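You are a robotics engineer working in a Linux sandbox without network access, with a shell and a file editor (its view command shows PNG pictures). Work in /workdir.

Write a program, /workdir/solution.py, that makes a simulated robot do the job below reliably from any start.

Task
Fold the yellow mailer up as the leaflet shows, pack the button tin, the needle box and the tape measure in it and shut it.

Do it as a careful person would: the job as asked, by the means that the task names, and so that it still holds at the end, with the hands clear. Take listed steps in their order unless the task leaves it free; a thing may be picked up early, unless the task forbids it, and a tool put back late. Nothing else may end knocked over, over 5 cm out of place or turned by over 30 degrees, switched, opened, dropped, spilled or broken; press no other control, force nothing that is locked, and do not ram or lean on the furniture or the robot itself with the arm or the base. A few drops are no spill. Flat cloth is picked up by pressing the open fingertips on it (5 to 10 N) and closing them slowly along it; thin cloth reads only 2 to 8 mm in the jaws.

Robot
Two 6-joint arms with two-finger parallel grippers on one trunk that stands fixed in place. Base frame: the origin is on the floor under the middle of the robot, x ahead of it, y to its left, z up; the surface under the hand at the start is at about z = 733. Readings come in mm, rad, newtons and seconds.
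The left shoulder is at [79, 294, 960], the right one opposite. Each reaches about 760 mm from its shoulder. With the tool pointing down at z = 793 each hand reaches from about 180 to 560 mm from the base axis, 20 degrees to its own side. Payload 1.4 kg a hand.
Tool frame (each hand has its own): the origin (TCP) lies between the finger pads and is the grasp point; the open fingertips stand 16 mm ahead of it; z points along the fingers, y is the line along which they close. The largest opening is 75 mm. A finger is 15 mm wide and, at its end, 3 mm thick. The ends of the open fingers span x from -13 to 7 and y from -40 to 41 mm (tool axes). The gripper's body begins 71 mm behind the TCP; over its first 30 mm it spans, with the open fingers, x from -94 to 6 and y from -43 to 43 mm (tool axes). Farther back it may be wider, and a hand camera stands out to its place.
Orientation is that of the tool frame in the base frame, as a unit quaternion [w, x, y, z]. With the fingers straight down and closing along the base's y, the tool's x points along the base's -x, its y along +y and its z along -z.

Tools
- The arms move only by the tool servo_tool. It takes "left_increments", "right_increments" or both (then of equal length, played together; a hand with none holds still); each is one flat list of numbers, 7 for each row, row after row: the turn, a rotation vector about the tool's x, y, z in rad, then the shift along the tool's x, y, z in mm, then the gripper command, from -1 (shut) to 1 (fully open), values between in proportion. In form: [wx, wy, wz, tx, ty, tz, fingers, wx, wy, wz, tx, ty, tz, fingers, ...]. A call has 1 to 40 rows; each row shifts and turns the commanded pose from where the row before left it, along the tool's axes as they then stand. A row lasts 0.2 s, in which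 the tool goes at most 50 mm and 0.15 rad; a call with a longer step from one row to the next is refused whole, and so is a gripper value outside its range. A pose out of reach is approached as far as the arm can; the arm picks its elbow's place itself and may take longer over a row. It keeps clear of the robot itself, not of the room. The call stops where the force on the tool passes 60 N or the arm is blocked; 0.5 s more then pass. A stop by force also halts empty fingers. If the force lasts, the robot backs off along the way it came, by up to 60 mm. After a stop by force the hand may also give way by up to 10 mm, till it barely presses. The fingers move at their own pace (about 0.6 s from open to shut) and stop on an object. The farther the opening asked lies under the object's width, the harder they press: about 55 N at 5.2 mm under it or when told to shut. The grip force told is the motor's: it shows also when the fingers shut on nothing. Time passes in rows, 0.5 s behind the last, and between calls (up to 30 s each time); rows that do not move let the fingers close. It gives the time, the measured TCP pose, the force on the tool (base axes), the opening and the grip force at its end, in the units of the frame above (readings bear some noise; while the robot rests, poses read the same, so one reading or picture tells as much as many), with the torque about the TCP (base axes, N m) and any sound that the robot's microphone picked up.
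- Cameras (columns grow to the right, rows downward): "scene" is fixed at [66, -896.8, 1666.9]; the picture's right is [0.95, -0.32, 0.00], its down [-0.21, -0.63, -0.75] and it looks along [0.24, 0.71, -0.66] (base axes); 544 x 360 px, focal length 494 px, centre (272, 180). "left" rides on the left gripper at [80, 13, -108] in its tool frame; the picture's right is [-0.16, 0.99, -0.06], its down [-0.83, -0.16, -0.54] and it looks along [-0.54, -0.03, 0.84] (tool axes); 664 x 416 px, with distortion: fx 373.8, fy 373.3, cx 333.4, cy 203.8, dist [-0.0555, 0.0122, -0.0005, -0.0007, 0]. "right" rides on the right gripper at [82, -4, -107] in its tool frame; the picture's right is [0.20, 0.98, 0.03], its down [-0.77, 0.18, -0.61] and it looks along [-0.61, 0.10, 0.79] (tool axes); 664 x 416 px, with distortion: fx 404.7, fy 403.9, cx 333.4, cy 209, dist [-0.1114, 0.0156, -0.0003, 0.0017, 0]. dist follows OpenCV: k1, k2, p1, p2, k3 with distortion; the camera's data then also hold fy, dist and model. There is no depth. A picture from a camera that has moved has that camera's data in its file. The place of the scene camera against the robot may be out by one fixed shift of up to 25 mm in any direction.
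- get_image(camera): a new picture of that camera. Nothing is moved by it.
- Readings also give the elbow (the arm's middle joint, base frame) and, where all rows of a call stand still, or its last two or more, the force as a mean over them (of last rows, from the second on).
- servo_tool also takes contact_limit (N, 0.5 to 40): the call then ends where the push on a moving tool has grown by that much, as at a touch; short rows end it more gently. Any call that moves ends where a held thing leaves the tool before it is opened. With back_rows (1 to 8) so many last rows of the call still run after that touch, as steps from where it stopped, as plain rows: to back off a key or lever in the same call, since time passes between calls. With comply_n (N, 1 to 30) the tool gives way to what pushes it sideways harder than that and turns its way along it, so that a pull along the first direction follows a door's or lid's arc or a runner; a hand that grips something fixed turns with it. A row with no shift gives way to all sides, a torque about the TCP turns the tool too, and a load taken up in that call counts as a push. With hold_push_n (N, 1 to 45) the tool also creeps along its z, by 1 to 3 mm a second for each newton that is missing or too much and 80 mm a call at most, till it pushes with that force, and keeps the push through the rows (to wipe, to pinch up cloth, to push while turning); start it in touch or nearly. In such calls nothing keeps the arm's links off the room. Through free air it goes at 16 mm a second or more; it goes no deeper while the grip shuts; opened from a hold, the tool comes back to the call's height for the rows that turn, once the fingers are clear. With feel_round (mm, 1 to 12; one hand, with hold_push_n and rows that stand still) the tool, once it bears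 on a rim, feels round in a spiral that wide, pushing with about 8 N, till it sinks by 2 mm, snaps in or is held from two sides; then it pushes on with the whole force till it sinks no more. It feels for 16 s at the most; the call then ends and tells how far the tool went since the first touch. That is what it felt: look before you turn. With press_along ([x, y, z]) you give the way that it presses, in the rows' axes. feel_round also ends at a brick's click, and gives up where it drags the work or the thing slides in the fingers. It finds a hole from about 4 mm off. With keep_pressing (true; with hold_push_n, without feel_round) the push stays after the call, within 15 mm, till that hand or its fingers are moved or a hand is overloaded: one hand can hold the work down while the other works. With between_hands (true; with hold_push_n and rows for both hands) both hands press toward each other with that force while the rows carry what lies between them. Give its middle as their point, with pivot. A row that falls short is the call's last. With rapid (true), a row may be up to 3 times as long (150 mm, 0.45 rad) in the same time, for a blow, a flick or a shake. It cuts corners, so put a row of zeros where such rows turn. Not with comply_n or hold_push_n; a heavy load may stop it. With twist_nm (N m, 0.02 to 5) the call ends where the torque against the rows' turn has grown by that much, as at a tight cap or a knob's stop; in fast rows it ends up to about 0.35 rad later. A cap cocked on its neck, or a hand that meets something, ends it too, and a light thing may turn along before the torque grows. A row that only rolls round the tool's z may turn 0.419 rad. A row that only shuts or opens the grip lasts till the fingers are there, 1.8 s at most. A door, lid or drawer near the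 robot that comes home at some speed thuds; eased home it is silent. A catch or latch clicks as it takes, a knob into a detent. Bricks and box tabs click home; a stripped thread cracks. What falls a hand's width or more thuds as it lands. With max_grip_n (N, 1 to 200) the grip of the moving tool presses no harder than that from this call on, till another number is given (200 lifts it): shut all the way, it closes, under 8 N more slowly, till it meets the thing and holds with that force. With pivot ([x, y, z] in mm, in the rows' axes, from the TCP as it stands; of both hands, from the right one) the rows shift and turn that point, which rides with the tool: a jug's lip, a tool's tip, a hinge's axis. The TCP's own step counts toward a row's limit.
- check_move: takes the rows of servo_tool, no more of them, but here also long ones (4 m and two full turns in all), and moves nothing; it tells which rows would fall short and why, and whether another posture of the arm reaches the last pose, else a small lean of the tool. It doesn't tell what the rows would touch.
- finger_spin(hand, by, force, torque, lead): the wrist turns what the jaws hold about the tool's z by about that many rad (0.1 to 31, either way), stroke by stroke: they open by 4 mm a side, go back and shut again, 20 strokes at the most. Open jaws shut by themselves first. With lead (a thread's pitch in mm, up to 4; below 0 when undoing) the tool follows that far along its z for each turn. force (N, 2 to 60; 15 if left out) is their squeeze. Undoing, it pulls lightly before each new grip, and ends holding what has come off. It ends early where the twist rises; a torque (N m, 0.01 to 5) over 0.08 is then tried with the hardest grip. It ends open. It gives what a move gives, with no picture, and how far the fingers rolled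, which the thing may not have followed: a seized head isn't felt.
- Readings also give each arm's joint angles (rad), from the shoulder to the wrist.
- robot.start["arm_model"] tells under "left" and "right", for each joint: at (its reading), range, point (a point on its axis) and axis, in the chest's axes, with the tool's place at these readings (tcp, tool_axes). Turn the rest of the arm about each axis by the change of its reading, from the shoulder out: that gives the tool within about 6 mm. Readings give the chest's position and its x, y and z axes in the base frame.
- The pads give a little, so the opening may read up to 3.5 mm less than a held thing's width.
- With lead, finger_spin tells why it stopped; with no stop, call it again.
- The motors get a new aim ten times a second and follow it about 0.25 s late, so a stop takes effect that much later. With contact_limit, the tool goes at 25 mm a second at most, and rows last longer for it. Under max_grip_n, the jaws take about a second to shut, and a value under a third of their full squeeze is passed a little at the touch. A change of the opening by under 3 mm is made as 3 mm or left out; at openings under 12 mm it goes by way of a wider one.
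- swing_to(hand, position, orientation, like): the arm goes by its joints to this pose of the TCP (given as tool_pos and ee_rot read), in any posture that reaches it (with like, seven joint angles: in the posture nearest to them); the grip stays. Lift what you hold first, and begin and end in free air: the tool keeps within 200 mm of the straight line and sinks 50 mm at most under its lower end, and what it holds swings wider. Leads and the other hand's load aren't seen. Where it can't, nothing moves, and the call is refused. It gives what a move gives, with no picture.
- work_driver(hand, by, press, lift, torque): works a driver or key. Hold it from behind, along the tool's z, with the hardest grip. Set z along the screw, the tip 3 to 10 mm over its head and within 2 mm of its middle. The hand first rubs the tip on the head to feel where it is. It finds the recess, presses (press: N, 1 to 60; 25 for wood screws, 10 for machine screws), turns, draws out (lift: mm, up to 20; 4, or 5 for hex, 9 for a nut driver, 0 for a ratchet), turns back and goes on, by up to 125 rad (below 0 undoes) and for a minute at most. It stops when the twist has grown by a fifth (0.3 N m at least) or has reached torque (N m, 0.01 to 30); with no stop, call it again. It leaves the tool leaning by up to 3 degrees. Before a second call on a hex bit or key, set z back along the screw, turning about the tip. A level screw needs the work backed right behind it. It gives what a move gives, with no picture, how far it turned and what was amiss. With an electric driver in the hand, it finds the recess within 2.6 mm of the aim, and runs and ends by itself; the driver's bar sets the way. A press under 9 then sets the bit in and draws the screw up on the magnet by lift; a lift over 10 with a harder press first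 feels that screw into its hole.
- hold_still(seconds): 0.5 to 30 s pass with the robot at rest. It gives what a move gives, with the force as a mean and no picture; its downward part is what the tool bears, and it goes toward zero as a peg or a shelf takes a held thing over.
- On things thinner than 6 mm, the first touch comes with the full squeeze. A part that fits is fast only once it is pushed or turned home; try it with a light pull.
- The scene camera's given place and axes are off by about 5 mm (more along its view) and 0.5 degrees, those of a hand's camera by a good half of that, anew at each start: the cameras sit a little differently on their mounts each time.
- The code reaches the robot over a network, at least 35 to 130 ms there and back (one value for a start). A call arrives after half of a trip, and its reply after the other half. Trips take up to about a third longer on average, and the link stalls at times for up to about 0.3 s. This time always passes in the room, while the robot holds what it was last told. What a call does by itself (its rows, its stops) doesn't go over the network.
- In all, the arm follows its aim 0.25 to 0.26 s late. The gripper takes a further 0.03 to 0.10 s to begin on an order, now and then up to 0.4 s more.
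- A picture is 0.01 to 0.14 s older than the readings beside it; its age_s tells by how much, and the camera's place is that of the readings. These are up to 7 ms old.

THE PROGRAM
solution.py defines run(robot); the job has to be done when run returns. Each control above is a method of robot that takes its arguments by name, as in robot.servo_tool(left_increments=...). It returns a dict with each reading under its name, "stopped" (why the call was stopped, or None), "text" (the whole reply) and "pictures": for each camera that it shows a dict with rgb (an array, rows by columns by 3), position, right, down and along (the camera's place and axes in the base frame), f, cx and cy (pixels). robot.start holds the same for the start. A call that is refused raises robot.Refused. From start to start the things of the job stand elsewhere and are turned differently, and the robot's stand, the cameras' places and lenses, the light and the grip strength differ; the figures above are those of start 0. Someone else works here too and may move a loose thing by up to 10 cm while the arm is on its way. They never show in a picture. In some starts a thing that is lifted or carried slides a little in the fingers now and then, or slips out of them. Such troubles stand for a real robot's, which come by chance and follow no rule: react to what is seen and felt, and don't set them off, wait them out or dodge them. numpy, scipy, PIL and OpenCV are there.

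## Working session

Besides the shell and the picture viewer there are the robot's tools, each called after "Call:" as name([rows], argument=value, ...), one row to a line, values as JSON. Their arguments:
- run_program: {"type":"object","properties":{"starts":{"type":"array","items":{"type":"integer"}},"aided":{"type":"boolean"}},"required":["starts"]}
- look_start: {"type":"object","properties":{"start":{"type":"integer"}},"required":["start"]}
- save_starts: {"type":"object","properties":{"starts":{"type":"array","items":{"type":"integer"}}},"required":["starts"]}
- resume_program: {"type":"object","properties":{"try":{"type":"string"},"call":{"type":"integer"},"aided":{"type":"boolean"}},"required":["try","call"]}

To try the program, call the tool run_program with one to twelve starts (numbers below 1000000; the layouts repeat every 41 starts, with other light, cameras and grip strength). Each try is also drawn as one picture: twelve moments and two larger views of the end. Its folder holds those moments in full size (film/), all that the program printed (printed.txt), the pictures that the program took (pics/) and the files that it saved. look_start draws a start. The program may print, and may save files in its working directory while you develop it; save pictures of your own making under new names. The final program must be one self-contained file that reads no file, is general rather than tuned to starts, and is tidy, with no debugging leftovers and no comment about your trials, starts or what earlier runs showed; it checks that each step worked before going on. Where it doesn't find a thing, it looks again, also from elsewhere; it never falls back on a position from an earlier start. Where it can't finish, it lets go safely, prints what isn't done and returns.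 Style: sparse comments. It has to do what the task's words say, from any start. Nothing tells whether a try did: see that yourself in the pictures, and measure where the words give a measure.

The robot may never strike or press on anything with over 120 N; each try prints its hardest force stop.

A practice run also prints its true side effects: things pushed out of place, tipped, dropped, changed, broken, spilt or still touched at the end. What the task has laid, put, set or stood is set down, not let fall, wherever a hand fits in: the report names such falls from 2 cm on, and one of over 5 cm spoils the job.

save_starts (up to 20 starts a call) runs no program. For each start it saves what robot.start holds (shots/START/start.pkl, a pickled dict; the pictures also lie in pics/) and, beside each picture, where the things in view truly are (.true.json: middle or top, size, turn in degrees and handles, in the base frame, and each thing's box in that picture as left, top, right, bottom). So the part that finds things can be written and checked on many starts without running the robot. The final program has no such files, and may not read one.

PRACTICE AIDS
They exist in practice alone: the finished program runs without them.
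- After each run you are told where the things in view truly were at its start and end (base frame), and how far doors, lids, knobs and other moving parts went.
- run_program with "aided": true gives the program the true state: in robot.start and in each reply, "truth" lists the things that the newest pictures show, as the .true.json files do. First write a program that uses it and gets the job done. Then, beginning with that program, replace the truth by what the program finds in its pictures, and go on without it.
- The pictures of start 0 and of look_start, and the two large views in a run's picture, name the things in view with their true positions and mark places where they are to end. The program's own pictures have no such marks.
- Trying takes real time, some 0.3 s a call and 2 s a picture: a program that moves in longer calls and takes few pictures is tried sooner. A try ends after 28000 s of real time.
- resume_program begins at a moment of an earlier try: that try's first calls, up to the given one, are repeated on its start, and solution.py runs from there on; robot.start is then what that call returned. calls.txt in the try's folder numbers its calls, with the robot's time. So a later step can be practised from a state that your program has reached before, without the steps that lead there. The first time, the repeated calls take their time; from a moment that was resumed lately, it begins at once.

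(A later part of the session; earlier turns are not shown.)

```bash
cd /workdir && cat src/bench.py src/setup.py
```

```text
HAND = {1: 'right', -1: 'left'}
WORK = 405
OVERVIEW = [((140, -90, 170), (-90, 0, 0), 75), ((260, -40, 300), (-160, 40, 20), 0), ((410, -60, 290), (-180, 130, 20), 0),
            ((420, -190, 290), (-50, 20, 20), 0), ((350, -110, 300), (10, 60, 30), 0), ((230, -20, 300), (0, 100, 10), 75)]
STUDY = [((120, -50, 120), (0, 100, 38), 75), ((110, -40, 190), (-20, 130, 35), 0), ((120, 40, 200), (-10, 180, 35), 75),
         ((80, 40, 120), (0, 175, 25), 0), ((140, 20, 110), (-45, 0, 0), 75), ((200, 0, 110), (-60, 160, 30), 0),
         ((70, 60, 100), (-90, 180, 35), 75), ((150, 60, 100), (-90, 180, 10), 0), ((115, -40, 110), (-90, 90, 27), 75),
         ((130, 20, 170), (-110, 75, 30), 0), ((110, -60, 120), (-135, 0, 0), 75), ((130, -20, 130), (-90, 90, 15), 0)]


def wrap(deg):
    return (deg + 180) % 360 - 180


def cs(deg):
    return np.cos(np.radians(deg)), np.sin(np.radians(deg))


def homeward(s, p):
    """The bearing from a place to this side's shoulder."""
    return np.degrees(np.arctan2(-300 * s - p[1], 60 - p[0]))


class Bench:
    """The mailer and the hands about it. A side is 1 for the right hand and -1 for the left. Poses are given for
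    the right hand, in the mailer's frame (x to its right, y toward its lid), and mirrored for the left."""

    def __init__(self, robot):
        self.rig = Rig(robot)
        self.sight = Sight(self.rig)
        self.box = dict(x=WORK, y=0, z=730, yaw=-90, **dict.fromkeys(CREASES, 0.0))
        self.table, self.things = None, {}

    def way(self, s, *v):
        return rz(self.box['yaw']) @ (vec(s, 1, 1) * v)

    def pose(self, s, p, axes, gap=0, pad=(0, 0, 0), push=(0, 0, 0)):
        """With pad, p is the place of the fingertip that lies on that side."""
        R = stance(*axes) if isinstance(axes, tuple) else axes
        R = rz(self.box['yaw']) @ (vec(s, 1, 1)[:, None] * R * vec(1, s, 1))
        shift = R[:, 1] * np.sign(R[:, 1] @ self.way(s, *pad)) * gap / 2
        return Pose(origin(self.box) + self.way(s, *p) - shift, R, gap, self.way(s, *push))

    def fixed(self, s, p, axes, gap):
        """A pose about the middle of the work place, wherever the mailer lies."""
        pose, R = self.pose(s, p, axes, gap), rz(-90 - self.box['yaw'])
        return Pose(vec(WORK, 0, self.box['z']) + R @ (pose.p - origin(self.box)), R @ pose.R, gap)

    def swung(self, pose, pivot, R, push=(0, 0, 0)):
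        M = rz(self.box['yaw'])
        pivot, R = origin(self.box) + M @ pivot, M @ R @ M.T
        return Pose(pivot + R @ (pose.p - pivot), R @ pose.R, pose.gap, M @ push)

    def aim(self, s):
        return self.rig.aim[HAND[s]]

    def at(self, s):
        return self.rig.at(HAND[s])

    def go(self, ways, speed=120.0, rest=0, **options):
        self.rig.go({HAND[s]: way for s, way in ways.items()}, speed, rest, **options)

    def grip(self, s, gap=0, force=200):
        self.rig.play({HAND[s]: [self.aim(s).moved(gap=gap)] * (8 if force < 50 else 4)}, max_grip_n=force)
        return self.at(s).gap

    def lift(self, s, z=100):
        aim = self.aim(s)
        if aim.push.any() or aim.p[2] < self.box['z'] + z - 1:
            tops = [aim.moved(rz(homeward(s, aim.p)) @ vec(back, 0, max(0, self.box['z'] + z - aim.p[2])))
                    for back in range(0, 70, 10)]
            self.go({s: [aim.moved(), next((top for top in tops if self.rig.reaches(HAND[s], top)), tops[0])]})

    def let_go(self, s, gap=30):
        self.go({s: self.at(s).moved(gap=self.aim(s).gap)}, rest=2)
        free = self.aim(s).moved(gap=max(gap, self.aim(s).gap))
        self.go({s: [free, free, free.moved(-50 * free.R[:, 2])]}, max_grip_n=200)

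    def park(self, *sides):
        for s in sides:
            self.lift(s)
        self.go({s: self.rig.detour(HAND[s], self.fixed(s, (170, -72, 150), (-90, 180, 15), 75)) for s in sides}, 180)

    def withdraw(self, s):
        self.lift(s)
        self.go({s: self.rig.detour(HAND[s], self.fixed(s, (370, -90, 150), (-90, 0, 0), 75))}, 180)

    def views(self, *sides):
        self.rig.wait(0.5)
        return [self.sight.view(HAND[s]) for s in sides]

    def tour(self, stops):
        views = []
        for s in HAND:
            self.lift(s)
        for stop in stops:
            self.go({s: self.rig.detour(HAND[s], self.fixed(s, *stop)) for s in HAND}, 200)
            views += self.views(*HAND)
        return views

    def match(self, views, state, ranges, slack):
        loose = {k: 1.0 if state[k] == 0 else 3.0 for k in CREASES}
        place = dict(x=slack, y=slack, yaw=slack / 2)
        state = search(views, state, ranges)
        rough = refine(views, state, {**place, **dict.fromkeys(ranges, 6.0)}, radii=(14, 10, 7, 5)).state
        return refine(views, search(views, rough, ranges), {**place, **loose, **dict.fromkeys(ranges, 6.0)},
                      radii=(7, 5, 3, 2.5))

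    def look(self, sides, ranges={}):
        """Updates the mailer's place, and the named creases within their ranges, from these hands' cameras."""
        views = self.views(*sides)
        fit = self.match(views, self.box, ranges, 4.0)
        if fit.share < 0.7:
            def moved(d):
                return {**fit.state, **{k: self.box[k] + x for k, x in zip(PLACE, d * (1, 1, 0.6))}}
            shift = climb(lambda d: likeness(views, moved(d), 0), np.zeros(3), (16, 6, 2))
            fit = max(fit, self.match(views, moved(shift), ranges, 6.0), key=lambda f: f.met * f.share)
        if fit.share < 0.45 or fit.met < 25:
            raise Trouble('the mailer is not as expected')
        self.box.update({k: fit.state[k] for k in (*PLACE, *ranges)})
        return fit

    def find_mailer(self, ranges={}):
        self.park(*HAND)
        try:
            self.look(HAND, ranges)
        except Trouble:
            views = self.tour(OVERVIEW)
            self.box.update(find_blank(views, self.box)[1])
            self.box.update({k: v for k, v in self.match(views, self.box, ranges, 10).state.items() if k in PLACE})
            self.park(*HAND)
            self.look(HAND, ranges)


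MIDDLE = vec(0, 62, 0)
# Inside corners of the blank's outline: where a fingertip is set down, and where it is then aimed.
NOTCHES = {'front': ((170, -76, 0), (149, -60, 0)), 'back': ((170, 76, 0), (149, 60, 0)),
           'wing': ((132, 127, 0), (99, 116, 0)), 'tuck': ((104, 240, 0), (84, 222, 0))}
PAIRS = [('back', 'front'), ('front', 'back'), ('tuck', 'front'), ('front', 'tuck'), ('wing', 'front'), ('front', 'wing'),
         ('wing', 'wing')]


def placed_at(box, middle, yaw):
    x, y, _ = middle - rz(yaw) @ MIDDLE
    return {**box, 'x': x, 'y': y, 'yaw': yaw}


def partway(a, b, t):
    ends = [origin(box) + rz(box['yaw']) @ MIDDLE for box in (a, b)]
    return placed_at(a, ends[0] + t * (ends[1] - ends[0]), a['yaw'] + t * wrap(b['yaw'] - a['yaw']))


def swept(a, b):
    return np.concatenate([carry(frames(partway(a, b, t)), OWNER[::2], EDGE[::2]) for t in np.linspace(0, 1, 30)])


def hover(pose):
    """Where a hand's camera sees well what it would take at this pose."""
    return pose.moved(70 * UP + 65 * unit(pose.R[:, 0] * (1, 1, 0)))


class Setup(Bench):
    """Finds everything, clears the work place and slides the mailer about."""

    def survey(self):
        for _ in range(3):
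            views = self.tour(OVERVIEW + STUDY[::2])
            score, blank = find_blank(views[:2 * len(OVERVIEW)], self.box)
            blank = score > 0.5 and self.sight.study(views, blank)
            if blank:
                self.box = blank
                found = find_things([self.sight.placed(view) for view in views], blank['z'])
                self.things = {name: thing for name, (score, thing) in found.items() if score > 0.45}
                self.table = Table(views, blank, self.things.values())
                if len(self.things) == len(THINGS):
                    return
        raise Trouble('not found: ' + (', '.join(set(THINGS) - set(self.things)) if self.table else 'the mailer'))

    def study(self):
        for _ in range(2):
            blank = self.sight.study(self.tour(STUDY[::-1]), self.box)
            if blank:
                self.box = blank
                return
            self.find_mailer()
        raise Trouble('the pictures of the blank disagree')

    def berth(self, x):
        """The mailer squared up before the robot, as far ahead up to x as there is room for it."""
        for x in np.arange(x, 300, -5.0):
            goal = {**self.box, 'x': x, 'y': 0.0, 'yaw': -90.0}
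            edges = carry(frames(goal), OWNER, EDGE)
            if self.table.room(edges[edges[:, 2] < goal['z'] + 80]) > 24:
                break
        return goal

    def route(self, goal):
        """Places by which the mailer gets to a goal without touching anything fixed."""
        for x in np.arange(goal['x'] + 62, 330, -5.0):
            if self.table.room(vec(x, 0, 0)) > 265:
                break
        stops = [self.box, *(placed_at(goal, vec(x, 0, 0), box['yaw']) for box in (self.box, goal)), goal]
        return stops[next((k for k in (3, 2) if self.passable(stops[k])), 1):]

    def passable(self, goal):
        return self.table.room(swept(self.box, goal)) >= min(18, self.table.room(swept(self.box, self.box)) - 4)

    def track(self, s, points, swings=(0, 60, -70)):
        """Poses that slide the shut fingertips along the table through these points, as far as the arm can."""
        path = []
        for p, step in zip(points, np.diff(points, axis=0, prepend=points[:1])):
            way, home = step / max(np.linalg.norm(step), 1e-3), homeward(s, p)
            poses = (Pose(p + tilt / 10 * UP, stance(home + s * swings[0], home + 180, tilt), 0, 2.2 * (way - UP))
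                     for tilt in range(0, 57, 7))
            pose = next((pose for pose in poses if self.rig.reaches(HAND[s], pose, pose.moved(40 * UP))), None)
            # Friction wedges a fingertip against the table where it is pushed ahead of its arm.
            if not pose or self.table.depth(p) < 8 or UP @ self.rig.give(HAND[s], pose) @ (UP - 1.45 * way) < 0:
                return max(path, self.track(s, points, swings[1:]) if swings[1:] else [], key=len)
            path.append(pose)
        return path

    def push(self, paths):
        self.go({s: [*self.rig.detour(HAND[s], path[0].moved(40 * UP)), path[0].moved(9 * UP)]
                 for s, path in paths.items()})
        self.go({s: path[0].moved(push=-3 * UP) for s, path in paths.items()}, 30, rest=1)
        paths = {s: [pose.moved((self.at(s).p - path[0].p) * UP, push=pose.push) for pose in path]
                 for s, path in paths.items()}
        self.go(paths, 60, rest=1)
        self.go({s: path[-1].moved(push=0.3 * path[-1].push) for s, path in paths.items()}, rest=1)
        self.go({s: [self.at(s).moved(gap=0), self.at(s).moved(40 * UP, 0)] for s in paths})

    def steer(self, goal):
        """Takes the flat blank toward a goal between two fingertips in opposite notches, as far as they can."""
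        stages, best = [self.box] + [partway(self.box, goal, t) for t in np.linspace(0, 1, 13)], [(), ()]
        for pair in PAIRS:
            for k in (1, -1):
                points = {s: np.array([origin(box) + rz(box['yaw']) @ (vec(k * s, 1, 1) * NOTCHES[notch][i > 0])
                                       for i, box in enumerate(stages)]) for s, notch in zip(HAND, pair)}
                apart = np.cumprod((points[-1] - points[1])[:, 1] > 185).sum()
                if apart > len(best):
                    best = max(best, list(zip(*(self.track(s, points[s][:apart]) for s in HAND))), key=len)
        if len(best) > 3:
            self.push(dict(zip(HAND, zip(*best))))
            self.box = stages[len(best) - 1]
        return len(best) > 3

    def shove(self):
        """Pushes the flat blank toward the work place with one hand, from a notch through its middle."""
        M, options = rz(self.box['yaw']), []
        wanted = vec(WORK + 30, 0, self.box['z']) - origin(self.box) - M @ MIDDLE
        for entry, notch in [*NOTCHES.values(), ((0, -130, 0), (0, -108, 0))]:
            for m in (vec(1, 1, 1), vec(-1, 1, 1)):
                way = M @ unit(vec(0, 55, 0) - m * notch)
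                shift, points = way * min(80, way @ wanted), [origin(self.box) + M @ (m * p) for p in (entry, notch)]
                for s in HAND if way @ unit(wanted) > 0.3 else ():
                    path = self.track(s, points + [points[1] + shift])
                    goal = {**self.box, 'x': self.box['x'] + shift[0], 'y': self.box['y'] + shift[1]}
                    if len(path) == 3 and s * points[0][1] < 150 and self.passable(goal):
                        options.append((shift @ wanted - s * points[0][1], s, path, goal))
        if not options:
            raise Trouble('the mailer is out of reach')
        _, s, path, goal = max(options, key=lambda option: option[0])
        self.withdraw(-s)
        self.push({s: path})
        self.box = goal

    def square_up(self):
        for n in range(12):
            goal = self.berth(WORK)
            stops = self.route(goal)
            self.clear(np.concatenate([swept(a, b) for a, b in zip([self.box] + stops, stops)]))
            self.find_mailer()
            if np.linalg.norm(origin(goal) - origin(self.box)) < 9 + n and abs(wrap(self.box['yaw'] + 90)) < 3 + n / 2:
                self.box['yaw'] = wrap(self.box['yaw'] + 90) - 90
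                return
            if not self.steer(self.route(goal)[0]):
                self.shove()
        raise Trouble('the mailer will not slide into place')

    def advance(self, x):
        """Pushes the mailer ahead or back by the edges of its side walls, which still lie flat."""
        for _ in range(3):
            goal = self.berth(x)
            if abs(goal['x'] - self.box['x']) < 10:
                return
            k = np.sign(goal['x'] - self.box['x'])
            self.push({s: self.track(s, [origin(box) + rz(box['yaw']) @ vec(185 * s, -k * y, 0)
                                         for box, y in ((self.box, 75), (goal, 57))]) for s in HAND})
            self.box.update(x=goal['x'], yaw=-90.0)
            self.find_mailer()

    def in_the_way(self, p, sweep):
        return (abs(p[1]) < 365 - 0.8 * max(0, p[0] - 520)
                or np.linalg.norm(sweep[:, :2] - p[:2], axis=1).min() < 65)

    def clear(self, sweep):
        for _ in range(8):
            names = [name for name, thing in self.things.items() if self.in_the_way(thing.p, sweep)]
            if not names:
                return
            self.put_aside(max(names, key=lambda name: abs(self.things[name].p[1])), sweep)
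        raise Trouble('the work place cannot be cleared')

    def grasp_at(self, thing, bearing, tilt, lean=0):
        gap = min(75, 2 * thing.half[1] + 26)
        R = rz(bearing) @ rx(lean) @ stance(0, 180, tilt)
        return Pose(thing.p + (6 + gap / 2 * abs(R[2, 1])) * UP, R, gap)

    def grasps(self, thing, tilts, leans=(0, 12, -12, 22, -22)):
        """The ways to take a thing, best first: side, the camera's bearing, tilt and pose."""
        others = np.concatenate([t.outline() for t in self.things.values() if t.name != thing.name]
                                + [[t.p] for t in self.things.values() if t.name != thing.name])
        options = []
        for s in HAND:
            home = homeward(s, thing.p)
            for bearing in home + np.arange(-105, 106, 15) if thing.round else (thing.yaw, thing.yaw + 180):
                for rank, tilt in enumerate(tilts):
                    for lean in leans:
                        pose = self.grasp_at(thing, bearing, tilt, lean)
                        near = abs((others - thing.p) @ rz(bearing))[:, :2] - (24, pose.gap / 2 + 12)
                        cost = (abs(wrap(bearing - home)) / 90 + rank + abs(lean) / 3 + s * thing.p[1] / 30
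                                + max(0, 8 - near.max(1).min()))
                        options.append((cost, s, bearing, tilt, pose))
        return (option[1:] for option in sorted(options, key=lambda o: o[0])
                if self.rig.reaches(HAND[option[1]], option[4], hover(option[4])))

    def sighted(self, thing, views, z=None):
        masks = [~tones(view, self.box['z']).bare & (view.card == 0) for view in views]
        if z is None:
            near = (np.linalg.norm((GRID - thing.p)[..., :2], axis=2) < 130) & (self.table.distance > 10)
            score, seen = find_things(views, self.box['z'], near)[thing.name]
            guess = seen if score > 0.45 else thing
        else:
            guess = Thing(thing.name, vec(*thing.p[:2], z), thing.yaw)
        seen, share = fit_thing(views, masks, guess)
        return seen if share > 0.85 else None

    def seek(self, name):
        for stops in (OVERVIEW, OVERVIEW[::-1]):
            score, self.things[name] = find_things(self.tour(stops), self.box['z'], self.table.distance > 10)[name]
            if score > 0.45:
                return self.park(*HAND)
        raise Trouble('the %s is not to be found' % name)

    def pick(self, name, plan):
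        """Takes a thing in the way that plan chooses for it as it is last seen; gives that choice."""
        for _ in range(6):
            thing = self.things[name]
            choice = plan(thing)
            if not choice:
                return None
            s, pose = choice[:2]
            self.withdraw(-s)
            self.lift(s)
            self.go({s: self.rig.detour(HAND[s], hover(pose))}, 180)
            seen = self.sighted(thing, self.views(s))
            if not seen:
                self.seek(name)
                continue
            self.things[name], twist = seen, 0 if seen.round else wrap(2 * (seen.yaw - thing.yaw)) / 2
            if np.linalg.norm(seen.p - thing.p) > 10 or abs(twist) > 8:
                continue
            pose = Pose(pose.p + seen.p - thing.p, rz(twist) @ pose.R, pose.gap)
            self.go({s: [pose.moved(36 * UP), pose.moved(6 * UP)]}, 70)
            self.go({s: pose.moved(-4 * UP, push=-5 * UP)}, 30, rest=2)
            # The touch tells the table's height here, and with it a close picture places the thing exactly.
            rise = self.at(s).p[2] + 4 - pose.p[2]
            close = rise < 13 and self.sighted(seen, self.views(s), seen.p[2] + rise)
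            if close and np.linalg.norm((close.p - seen.p)[:2]) < 18:
                self.go({s: pose.moved(close.p - seen.p)}, 40, rest=1)
                self.rig.settle(HAND[s], within=1.5)
                if abs(self.grip(s, force=14) / (2 * seen.half[1]) - 0.97) < 0.2:
                    return choice
            self.grip(s, pose.gap)
            self.lift(s)
        raise Trouble('the %s cannot be picked up' % name)

    def put_aside(self, name, sweep):
        """Sets a thing down beside the work place, turned so that it is easy to take again."""
        spots = [vec(x, y * s, self.box['z']) for x in range(260, 560, 20) for y in range(385, 560, 20) for s in HAND]
        spots = [p for p in spots if self.table.depth(p) > 70 and self.table.room(p) > 90
                 and np.linalg.norm(sweep[:, :2] - p[:2], axis=1).min() > 80
                 and all(np.linalg.norm(t.p - p) > 100 for t in self.things.values() if t.name != name)]

        def plan(thing):
            for s, _, tilt, pose in self.grasps(thing, (20, 30, 10, 40, 0, -10)):
                for p in sorted(spots, key=lambda p: np.linalg.norm(p - thing.p) + 2 * abs(p[0] - 400))[:60]:
                    down = self.grasp_at(Thing(name, p), homeward(s, p), tilt).moved(gap=0)
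                    if self.rig.reaches(HAND[s], down):
                        return s, pose, down, Thing(name, p, homeward(s, p))

        choice = self.pick(name, plan)
        if not choice:
            raise Trouble('the %s is out of reach' % name)
        s, pose, down, self.things[name] = choice
        try:
            self.go({s: [self.aim(s).moved(36 * UP), down.moved(36 * UP), down.moved(8 * UP)]}, 100)
            self.go({s: down.moved(push=-2 * UP)}, 30)
        except Trouble as why:
            print(name + ':', why)
        self.grip(s, pose.gap)
        self.go({s: [self.aim(s).moved(36 * UP), hover(self.aim(s))]})
        seen = self.sighted(self.things[name], self.views(s))
        if seen:
            self.things[name] = seen
        else:
            self.seek(name)
```

```bash
cd /workdir && cat src/walls.py src/sides.py src/job.py src/dev2.py
```

```text
class Walls(Setup):
    """Folds the tray. A crease springs back by about a third, so each is bent well past where it is to stand."""

    def hold(self, s, x, y, axes, push=(0, 0, -20)):
        self.lift(s)
        self.go({s: [self.pose(s, (x, y, 93), axes), self.pose(s, (x, y, 11), axes)]})
        self.go({s: [self.pose(s, (x, y, 4), axes, push=force) for force in ((0, 0, 0), push * UP, push)]}, 30)

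    def crease_back_ear(self, s):
        ear, upright, most = HAND[s] + ' back ear', (-90, 180, 7), 140

        def rim(x, z, push=(0, 0, 0)):
            return self.pose(s, (x, 81, z), upright, 60, (1, 0, 0), push)

        def prying(a, force):
            (c, n), lift = cs(a), min(a / 25, 1)
            return rim(95 + 54 * c, 1 + 54 * n, (-force * c - lift * n, 0, lift * c - force * n))

        def face(a, force=0.0):
            c, n = cs(a)
            return self.pose(s, (95 + 36 * c + 1.5 * n, 81, 1.5 + 36 * n - 1.5 * c), upright, 45, (1, 0, 0),
                             (-force * n, 0, force * c))

        self.find_mailer({ear: (0, 120)})
        self.hold(-s, 30, 81, (-90, 180, 35))
        for force in (6, 8, 4.5, 7, 9):
            self.go({s: rim(159, 70)})
            self.look([s], {ear: (0, 120)})
            if self.box[ear] < 25:
                self.go({s: rim(154, 8)})
                self.go({s: [rim(153, 0, (0, 0, -2)), rim(149, 0, (-2, 0, -4)), rim(149, 0, (-force, 0, -4))]}, 25)
                self.go({s: [prying(a, force) for a in np.linspace(0, 30, 5)]}, 50, rest=1)
                self.go({s: [rim(130, 28, (-2, 0, 0)), face(70, 2.2)]}, 50)
            else:
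                self.go({s: [rim(159, 28), face(70)]}, 60)
            self.go({s: [face(a, 2.2) for a in np.linspace(90, most, 4)]}, 50)
            self.rig.wait(6)
            self.go({s: [face(110), face(80), face(80).moved(50 * UP), rim(159, 90)]}, 70)
            self.look([s], {ear: (0, 120)})
            if self.box[ear] > 76:
                return self.park(-s)
            if self.box[ear] > 50:
                most = min(170, most + (86 - self.box[ear]) / 0.7)
        raise Trouble('the %s does not stand up' % ear)

    def take_ear(self, s, r=19, out=None):
        """Pinches a back ear, as a handle for the back wall."""
        def pinch():
            (c, n), t = cs(self.box['back']), out or 24 + self.box['back'] / 9
            return self.pose(s, (95, 59 + r * c - t * n, 1.5 + r * n + t * c), (-90, 90, 3), 30)

        self.go({s: pinch().moved(self.way(s, 0, -self.box['back'] / 3, 60))})
        self.go({s: pinch()})
        if not 0.8 < self.grip(s) < 7:
            raise Trouble('the back ear is not in the fingers')
        return self.aim(s)

    def raise_back(self, s):
        self.find_mailer({'back': (0, 90)})
        self.hold(-s, 15, 8, (0, 175, 33))
        for _ in range(6):
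            start = self.box['back']
            if start > 36:
                return self.park(-s)
            pinch = self.take_ear(s)
            self.go({s: [self.swung(pinch, (0, 59, 1.5), rx(a), rx(start + a) @ vec(0, -0.8, 0.5) * min(a / 5, 4))
                         for a in np.linspace(0, 50, 8)]}, 60)
            self.rig.wait(5)
            self.go({s: [self.swung(pinch, (0, 59, 1.5), rx(a)) for a in (35, 17)]}, 60)
            self.let_go(s)
            self.park(s)
            self.look([s], {'back': (0, 90)})
        raise Trouble('the back wall does not stand up')

    def start_front(self, s):
        """Holds the front wall down and tips the rest up, so that a finger fits under the wall afterwards."""
        for _ in range(3):
            self.find_mailer({'front': (0, 60), 'back': (10, 90)})
            if self.box['front'] > 11:
                return
            self.advance(max(WORK + 30, self.table.front + 110))
            self.hold(-s, 10, -90, (0, 170, 33))
            pinch = self.take_ear(s)
            self.go({s: [self.swung(pinch, (0, -59, 1.5), rx(a), rx(a) @ vec(0, -0.4, 0.9) * min(a / 8, 2.3))
                         for a in np.linspace(0, 50, 8)]}, 70)
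            self.rig.wait(5)
            self.go({s: [self.swung(pinch, (0, -59, 1.5), rx(a)) for a in (35, 20)]}, 60)
            self.lift(-s, 70)
            self.go({s: pinch}, 60)
            self.let_go(s)
        raise Trouble('the front wall stays flat')

    def raise_front(self, s):
        def face(a, r=44):
            c, n = cs(a)
            axes = 0, np.interp(a, (50, 110), (90, 115)), 38
            return self.pose(s, (36, -59 - r * c - 4 * n, 1.5 + r * n - 4 * c), axes), self.way(s, 0, n, c)

        most = 143
        self.find_mailer({'front': (0, 100)})
        for _ in range(4):
            start = self.box['front']
            under = max(8, start - 25)
            self.go({s: [face(under, 62)[0].moved(90 * UP), face(under, 62)[0], face(under + 1, 48)[0]]})
            self.hold(-s, 15, 44, (0, 180, 33), (0, -3, -26))
            self.rig.bear(HAND[s], [face(a) for a in np.linspace(start, most, 8)], 2)
            self.rig.wait(6)
            self.go({s: [face(a)[0] for a in (110, 85, 60)]}, 60)
            self.park(s)
            self.find_mailer({'front': (0, 110), 'back': (10, 90)})
            if self.box['front'] > 76:
                return self.advance(max(WORK, self.table.front + 72))
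            if self.box['front'] > 50:
                most = min(152, most + (82 - self.box['front']) / 0.7)
        raise Trouble('the front wall does not stand up')

    def clamp_front(self, s):
        def pinch(z, gap, force=0):
            return self.pose(s, (50 + 0.3 * (z - 25), -60.5, z), (0, 180, 28), gap, push=(0, 0, -force))

        self.lift(s)
        self.go({s: [pinch(100, 44), pinch(25, 44)]})
        if not 0.8 < self.grip(s) < 7:
            raise Trouble('the front wall is not in the fingers')
        self.go({s: pinch(25, 0, 18)})

    def sweep_front_ear(self, s):
        def face(a, force=0.0):
            c, n = cs(a)
            return self.pose(s, (95 + 27 * c + 7 * n, -59.5 + 27 * n - 7 * c, 36), (np.clip(a - 185, -150, -95), 0, 0),
                             push=(-force * n, force * c, 0))

        ear, most = HAND[s] + ' front ear', 143
        self.find_mailer({'front': (50, 110), ear: (0, 120)})
        self.clamp_front(-s)
        for _ in range(4):
            self.look([s], {'front': (70, 100)})
            start = self.box[ear]
            self.go({s: [face(start - 25).moved(60 * UP), face(start - 25)]})
            self.go({s: [face(a, min((a - start) / 20, 2.5)) for a in np.linspace(start, most, 8)]}, 60)
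            self.rig.wait(6)
            self.go({s: [face(110), face(70), face(70).moved(50 * UP)]}, 70)
            self.park(s)
            self.look([s], {ear: (0, 130)})
            if self.box[ear] > 78:
                return self.let_go(-s)
            if self.box[ear] > 50:
                most = min(165, most + (88 - self.box[ear]) / 0.7)
        raise Trouble('the %s does not stay in' % ear)


class Sides(Walls):
    """Rolls the side walls over the ears and locks their tabs in the slots."""

    def prop_back(self, s):
        """Holds the back wall upright, and the mailer down, by a back ear."""
        pinch = self.take_ear(s, 25, 27)
        self.go({s: [self.swung(pinch, (0, 59, 1.5), rx(a), (0, 0, -min(2 + a / 3, 9)))
                     for a in np.linspace(0, 91 - self.box['back'], 8)]}, 50)
        self.go({s: self.aim(s).moved(push=-16 * UP)})
        self.box['back'] = 90

    def clamp_side(self, s):
        def pinch(z, gap, force=0):
            return self.pose(s, (95, 0.45 * (25 - z), z), (-90, 90, 26), gap, push=(0, 0, -force))

        self.go({s: [pinch(85, 36), pinch(25, 36)]})
        if not 5 < self.grip(s) < 14:
            raise Trouble('the side wall is not in the fingers')
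        self.go({s: pinch(25, 0, 16)})

    def roll_side(self, s):
        def inner(wall, curl, r, tilt, gap, force=0):
            R, t = fold({'right outer': wall, 'right top': 0.75 * curl, 'right inner': 0.25 * curl})['right inner']
            p = R @ vec(160.1 + r, 0, -1.5 - 2.5 * max(0, cs(wall + curl)[1])) + t
            return self.pose(s, p, rx(28) @ stance(-90, 180, tilt), gap, (-1, 0, 0), force * R[:, 2])

        def outer(wall, r, tilt, gap, push=(0, 0, 0)):
            c, n = cs(wall)
            return self.pose(s, (101 + r * c, 0, r * n), rx(24) @ stance(-90, 180, tilt), gap, (1, 0, 0), push)

        wall, holding = self.box[HAND[s] + ' outer'], self.aim(-s)
        if wall < 22:
            # Tipping the whole blank a little lifts the flat wall's edge over the fingertips.
            self.go({-s: self.swung(holding, (-98 * s, 0, 0), ry(-5 * s), (0, 0, -10))})
            under = inner(3, 0, 40, 40, 0)
            self.go({s: [under.moved(self.way(s, 25, 0, 70)), under.moved(self.way(s, 25, 0, 0)), under]})
            self.go({s: inner(14, 2, 35, 38, 0), -s: holding}, 50)
            self.go({s: [inner(25, 5, 30, 35, 0, 0.5), inner(45, 12, 24, 25, 30, 1), inner(65, 15, 16, 25, 50, 1.4),
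                         inner(90, 20, 10, 25, 50, 1.7)]}, 60)
        else:
            self.go({s: [outer(30, 80, 35, 75).moved(self.way(s, 40, 0, 60)), outer(30, 80, 35, 75)]})
            self.go({s: [outer(a, 44, 35, 75, (-a / 40, 0, 0)) for a in (60, 75, 90)]}, 50)
            self.go({s: inner(90, 70, 13, 30, 44)}, 50)
        # A push close to the creases bends the outer one most, and its spring later drives the tabs down.
        self.rig.bear(HAND[s], [(inner(90, a, 13, 20, 44), self.way(s, *ry(-min(a, 90)) @ vec(-1, 0, 0)))
                                for a in np.linspace(40 if wall < 22 else 90, 125, 6)], 4, 13, 40)
        self.rig.wait(4)
        self.go({s: inner(90, 135, 33, 15, 36, 4)}, 40)
        self.go({s: [outer(90, 20, 6, 34, (2, 0, -4)), outer(90, 9, 0, 33, (2, 0, -3))]}, 40, rest=2)
        self.go({s: outer(90, 9, 0, 16).moved(gap=33)})

    def lock_side(self, s):
        """Squeezes the doubled wall; if its tabs don't click home, strokes it down between light fingers."""
        def pinch(gap, force=0):
            return self.pose(s, (95, -2, 16), (-90, 90, 27), gap, push=(0, 0, -force))

        clicks = self.rig.clicks
        if self.grip(s) > 5 and self.grip(s, 14) and self.rig.clicks == clicks:
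            self.go({s: pinch(14)})
            self.grip(s, force=10)
            self.go({s: pinch(0, 22)}, rest=4)
        self.let_go(s, 35)
        self.park(s)

    def seat_side(self, s):
        def top(z, force=0):
            return self.pose(s, (89.5, -4, z), (-90, 90, 27), push=(0, 0, -force))

        self.go({s: [top(75), top(63)]})
        self.rig.settle(HAND[s])
        self.go({s: [top(59, force) for force in np.repeat((6, 20, 28), 3)] + [top(59), top(90)]})

    def fold_side(self, s):
        creases = {HAND[s] + part: (0, 90) for part in (' outer', ' top', ' inner')}
        self.find_mailer({'back': (20, 95)})
        if self.box[HAND[-s] + ' outer'] > 80:
            self.clamp_side(-s)
        else:
            self.prop_back(-s)
        for _ in range(5):
            self.look([s], creases)
            wall, *curl = (self.box[name] for name in creases)
            if wall > 83 and sum(curl) > 160:
                self.box.update(dict.fromkeys(creases, 90))
                self.seat_side(s)
                return self.let_go(-s, 36)
            self.roll_side(s)
            self.lock_side(s)
        raise Trouble('the %s side wall does not lock' % HAND[s])


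class Job(Sides):
    def steps(self):
        return [(self.survey,), (self.square_up,), (self.study,), (self.crease_back_ear, 1), (self.crease_back_ear, -1),
                (self.raise_back, -1), (self.start_front, -1), (self.raise_front, 1), (self.sweep_front_ear, 1),
                (self.sweep_front_ear, -1), (self.fold_side, 1), (self.fold_side, -1)]


import pickle,os,sys,io,traceback,time
np.set_printoptions(precision=1,suppress=True,linewidth=200)
NAME={k:'yellow mailer '+{'front':'front wall','back':'back wall','tuck':'tuck flap'}.get(k,k.replace('outer','outer wall').replace('inner','inner wall').replace('top','wall top').replace('wing','lid wing')) for k in CREASES}
SHORT=lambda k:''.join({'left':'L','right':'R','front':'f','back':'b','ear':'E','outer':'o','inner':'i','top':'t','wing':'W'}.get(w,w) for w in k.split())
I=lambda v:'('+','.join('%d'%round(x) for x in v)+')'
LOG=open('log.txt','w',1)
def log(*a): print(*a,file=LOG)
class Spy:
    def __init__(s,robot): s.r=robot;s.n=0;s.start=robot.start;s.Refused=robot.Refused;s.T={};s.told={};s.off=None;s.t=0
    def __getattr__(s,k):
        def f(**kw):
            s.n+=1;r=getattr(s.r,k)(**kw);s.t=r.get('t',s.t)
            if k=='get_image': s.T.update({t['name']:t for t in r.get('truth') or []})
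            else:
                notes=[l for l in r['text'].split('\n') if l and not l.startswith(('left_','right_','left joints','right joints','chest','t:','truth'))]
                if notes: log('  !',s.n,str(notes)[:250])
            return r
        return f
def dump(o,f):
    class P(pickle.Pickler):
        def persistent_id(s,x): return 'robot' if isinstance(x,Spy) else x.__name__ if isinstance(x,type) and globals().get(x.__name__) is x else None
    with open(f,'wb') as h: P(h).dump(o)
def undump(f,spy):
    class U(pickle.Unpickler):
        def persistent_load(s,x): return spy if x=='robot' else globals()[x]
    return U(open(f,'rb')).load()
def tell(j,tag,est=()):
    spy=j.rig.robot;T=spy.T;m=T.get('yellow mailer');o=[]
    for k in CREASES:
        a=T.get(NAME[k],{}).get('now')
        if k in est: o.append('%s=%s~%.0f'%(SHORT(k),'' if a is None else '%.0f'%a,j.box[k]));spy.told[k]=a or 0
        elif a is not None and abs(a-spy.told.get(k,0))>1.9: o.append('%s=%.0f'%(SHORT(k),a));spy.told[k]=a
    b=vec(*(j.box[k] for k in PLACE));o.append('box'+I(b))
    if m:
        e=b-(*m['centre'][:2],m['yaw']);e[2]=wrap(e[2])
        if tag in('survey','study'): spy.off=e
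        o.append('err'+I(e-(0 if spy.off is None else spy.off))+(' tilt%d'%m['tilt'] if m['tilt'] else ''))
    for s,h in HAND.items():
        e=(j.at(s).p-j.aim(s).p)@rz(j.box['yaw'])
        if np.linalg.norm(e)>3.5 or j.aim(s).push.any(): o.append('%s e%s P%s g%.0f'%(h[0],I(e),I(j.aim(s).push@rz(j.box['yaw'])),j.at(s).gap))
    log('%4d %4ds %s:'%(spy.n,spy.t,tag),*o)
def peek(j,tag,*cams):
    if j.rig.robot.T:
        for c in cams or('scene',): j.rig.robot.get_image(camera=c)
        tell(j,tag)
look0,go0,sighted0,bear0=Bench.look,Bench.go,Setup.sighted,Rig.bear
def look(j,sides,ranges={},**k):
    tag=sys._getframe(1).f_code.co_name;before=dict(j.box);views0=j.views;got=[]
    j.views=lambda *s:got.extend(views0(*s)) or got[-len(s):]
    try: fit=look0(j,sides,ranges,**k);tag+=' %d %.2f'%(fit.met,fit.share);return fit
    except Trouble: tag+=' FAILED';raise
    finally:
        del j.views;tell(j,tag,ranges)
        dump(dict(before=before,after=dict(j.box),ranges=ranges,T=j.rig.robot.T,off=j.rig.robot.off,tints=j.sight.tints,views=[dict(hand=v.hand,p=v.p,R=v.R,f=v.f,c=v.c,dist=v.dist,free=np.packbits(v.free>0)) for v in got]),'look%04d.pkl'%j.rig.robot.n)
def go(j,*a,**k):
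    f=sys._getframe(1);go0(j,*a,**k)
    if f.f_code.co_name in TRACE: peek(j,'  %s+%d'%(f.f_code.co_name,f.f_lineno-f.f_code.co_firstlineno),*CAMS)
def sighted(j,thing,*a):
    r=sighted0(j,thing,*a);t=j.rig.robot.T.get(thing.name);log('%4d  '%j.rig.robot.n,thing.name,I(thing.p),'seen',r and I([*r.p,r.yaw]),t and 'true'+I([*(t['centre']+j.rig.robot.off*(1,1,0)),t['yaw'],t['tilt']]));return r
def bear(g,*a,**k):
    r=bear0(g,*a,**k);log('      bear %.1f'%r);return r
Bench.look,Bench.go,Setup.sighted,Rig.bear=look,go,sighted,bear
print0=print
def print(*a,**k): print0(*a,**k) if 'file' in k else print0('  >>',*a,file=LOG)
def run(robot):
    spy=Spy(robot);start=os.getcwd().split('start')[-1].split('_')[0];done=0;t0=time.time()
    key=lambda r:np.r_[r['left_tool_pos'],r['right_tool_pos'],r['t']]
    if robot.start['t']>0:
        f=min(('/workdir/ck2/'+k for k in os.listdir('/workdir/ck2') if k.split('_')[0]==start),key=lambda k:abs(np.array(k[:-4].split('_')[1:],float)-key(robot.start)).sum())
        j,done,d=undump(f,spy);spy.__dict__.update(d);log('resumed',f,key(robot.start))
    else: j=Job(spy)
    try:
        for i,(step,*args) in enumerate(j.steps()):
            if i<done: continue
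            name=step.__name__;j.perform(step,*args) if hasattr(j,'perform') else step(*args)
            j.rig.wait(.5);tell(j,name);log('CK',i,name,*args,'call',spy.n);os.makedirs('/workdir/ck2',exist_ok=True)
            dump((j,i+1,{k:spy.__dict__[k] for k in('n','T','told','off')}),'/workdir/ck2/%s_%s.pkl'%(start,'_'.join('%.1f'%x for x in key(j.rig.last))))
            if i==STOP: break
    except Exception: log(traceback.format_exc()[-700:]);peek(j,'end','left','right','scene')
    log('real %ds'%(time.time()-t0))
```

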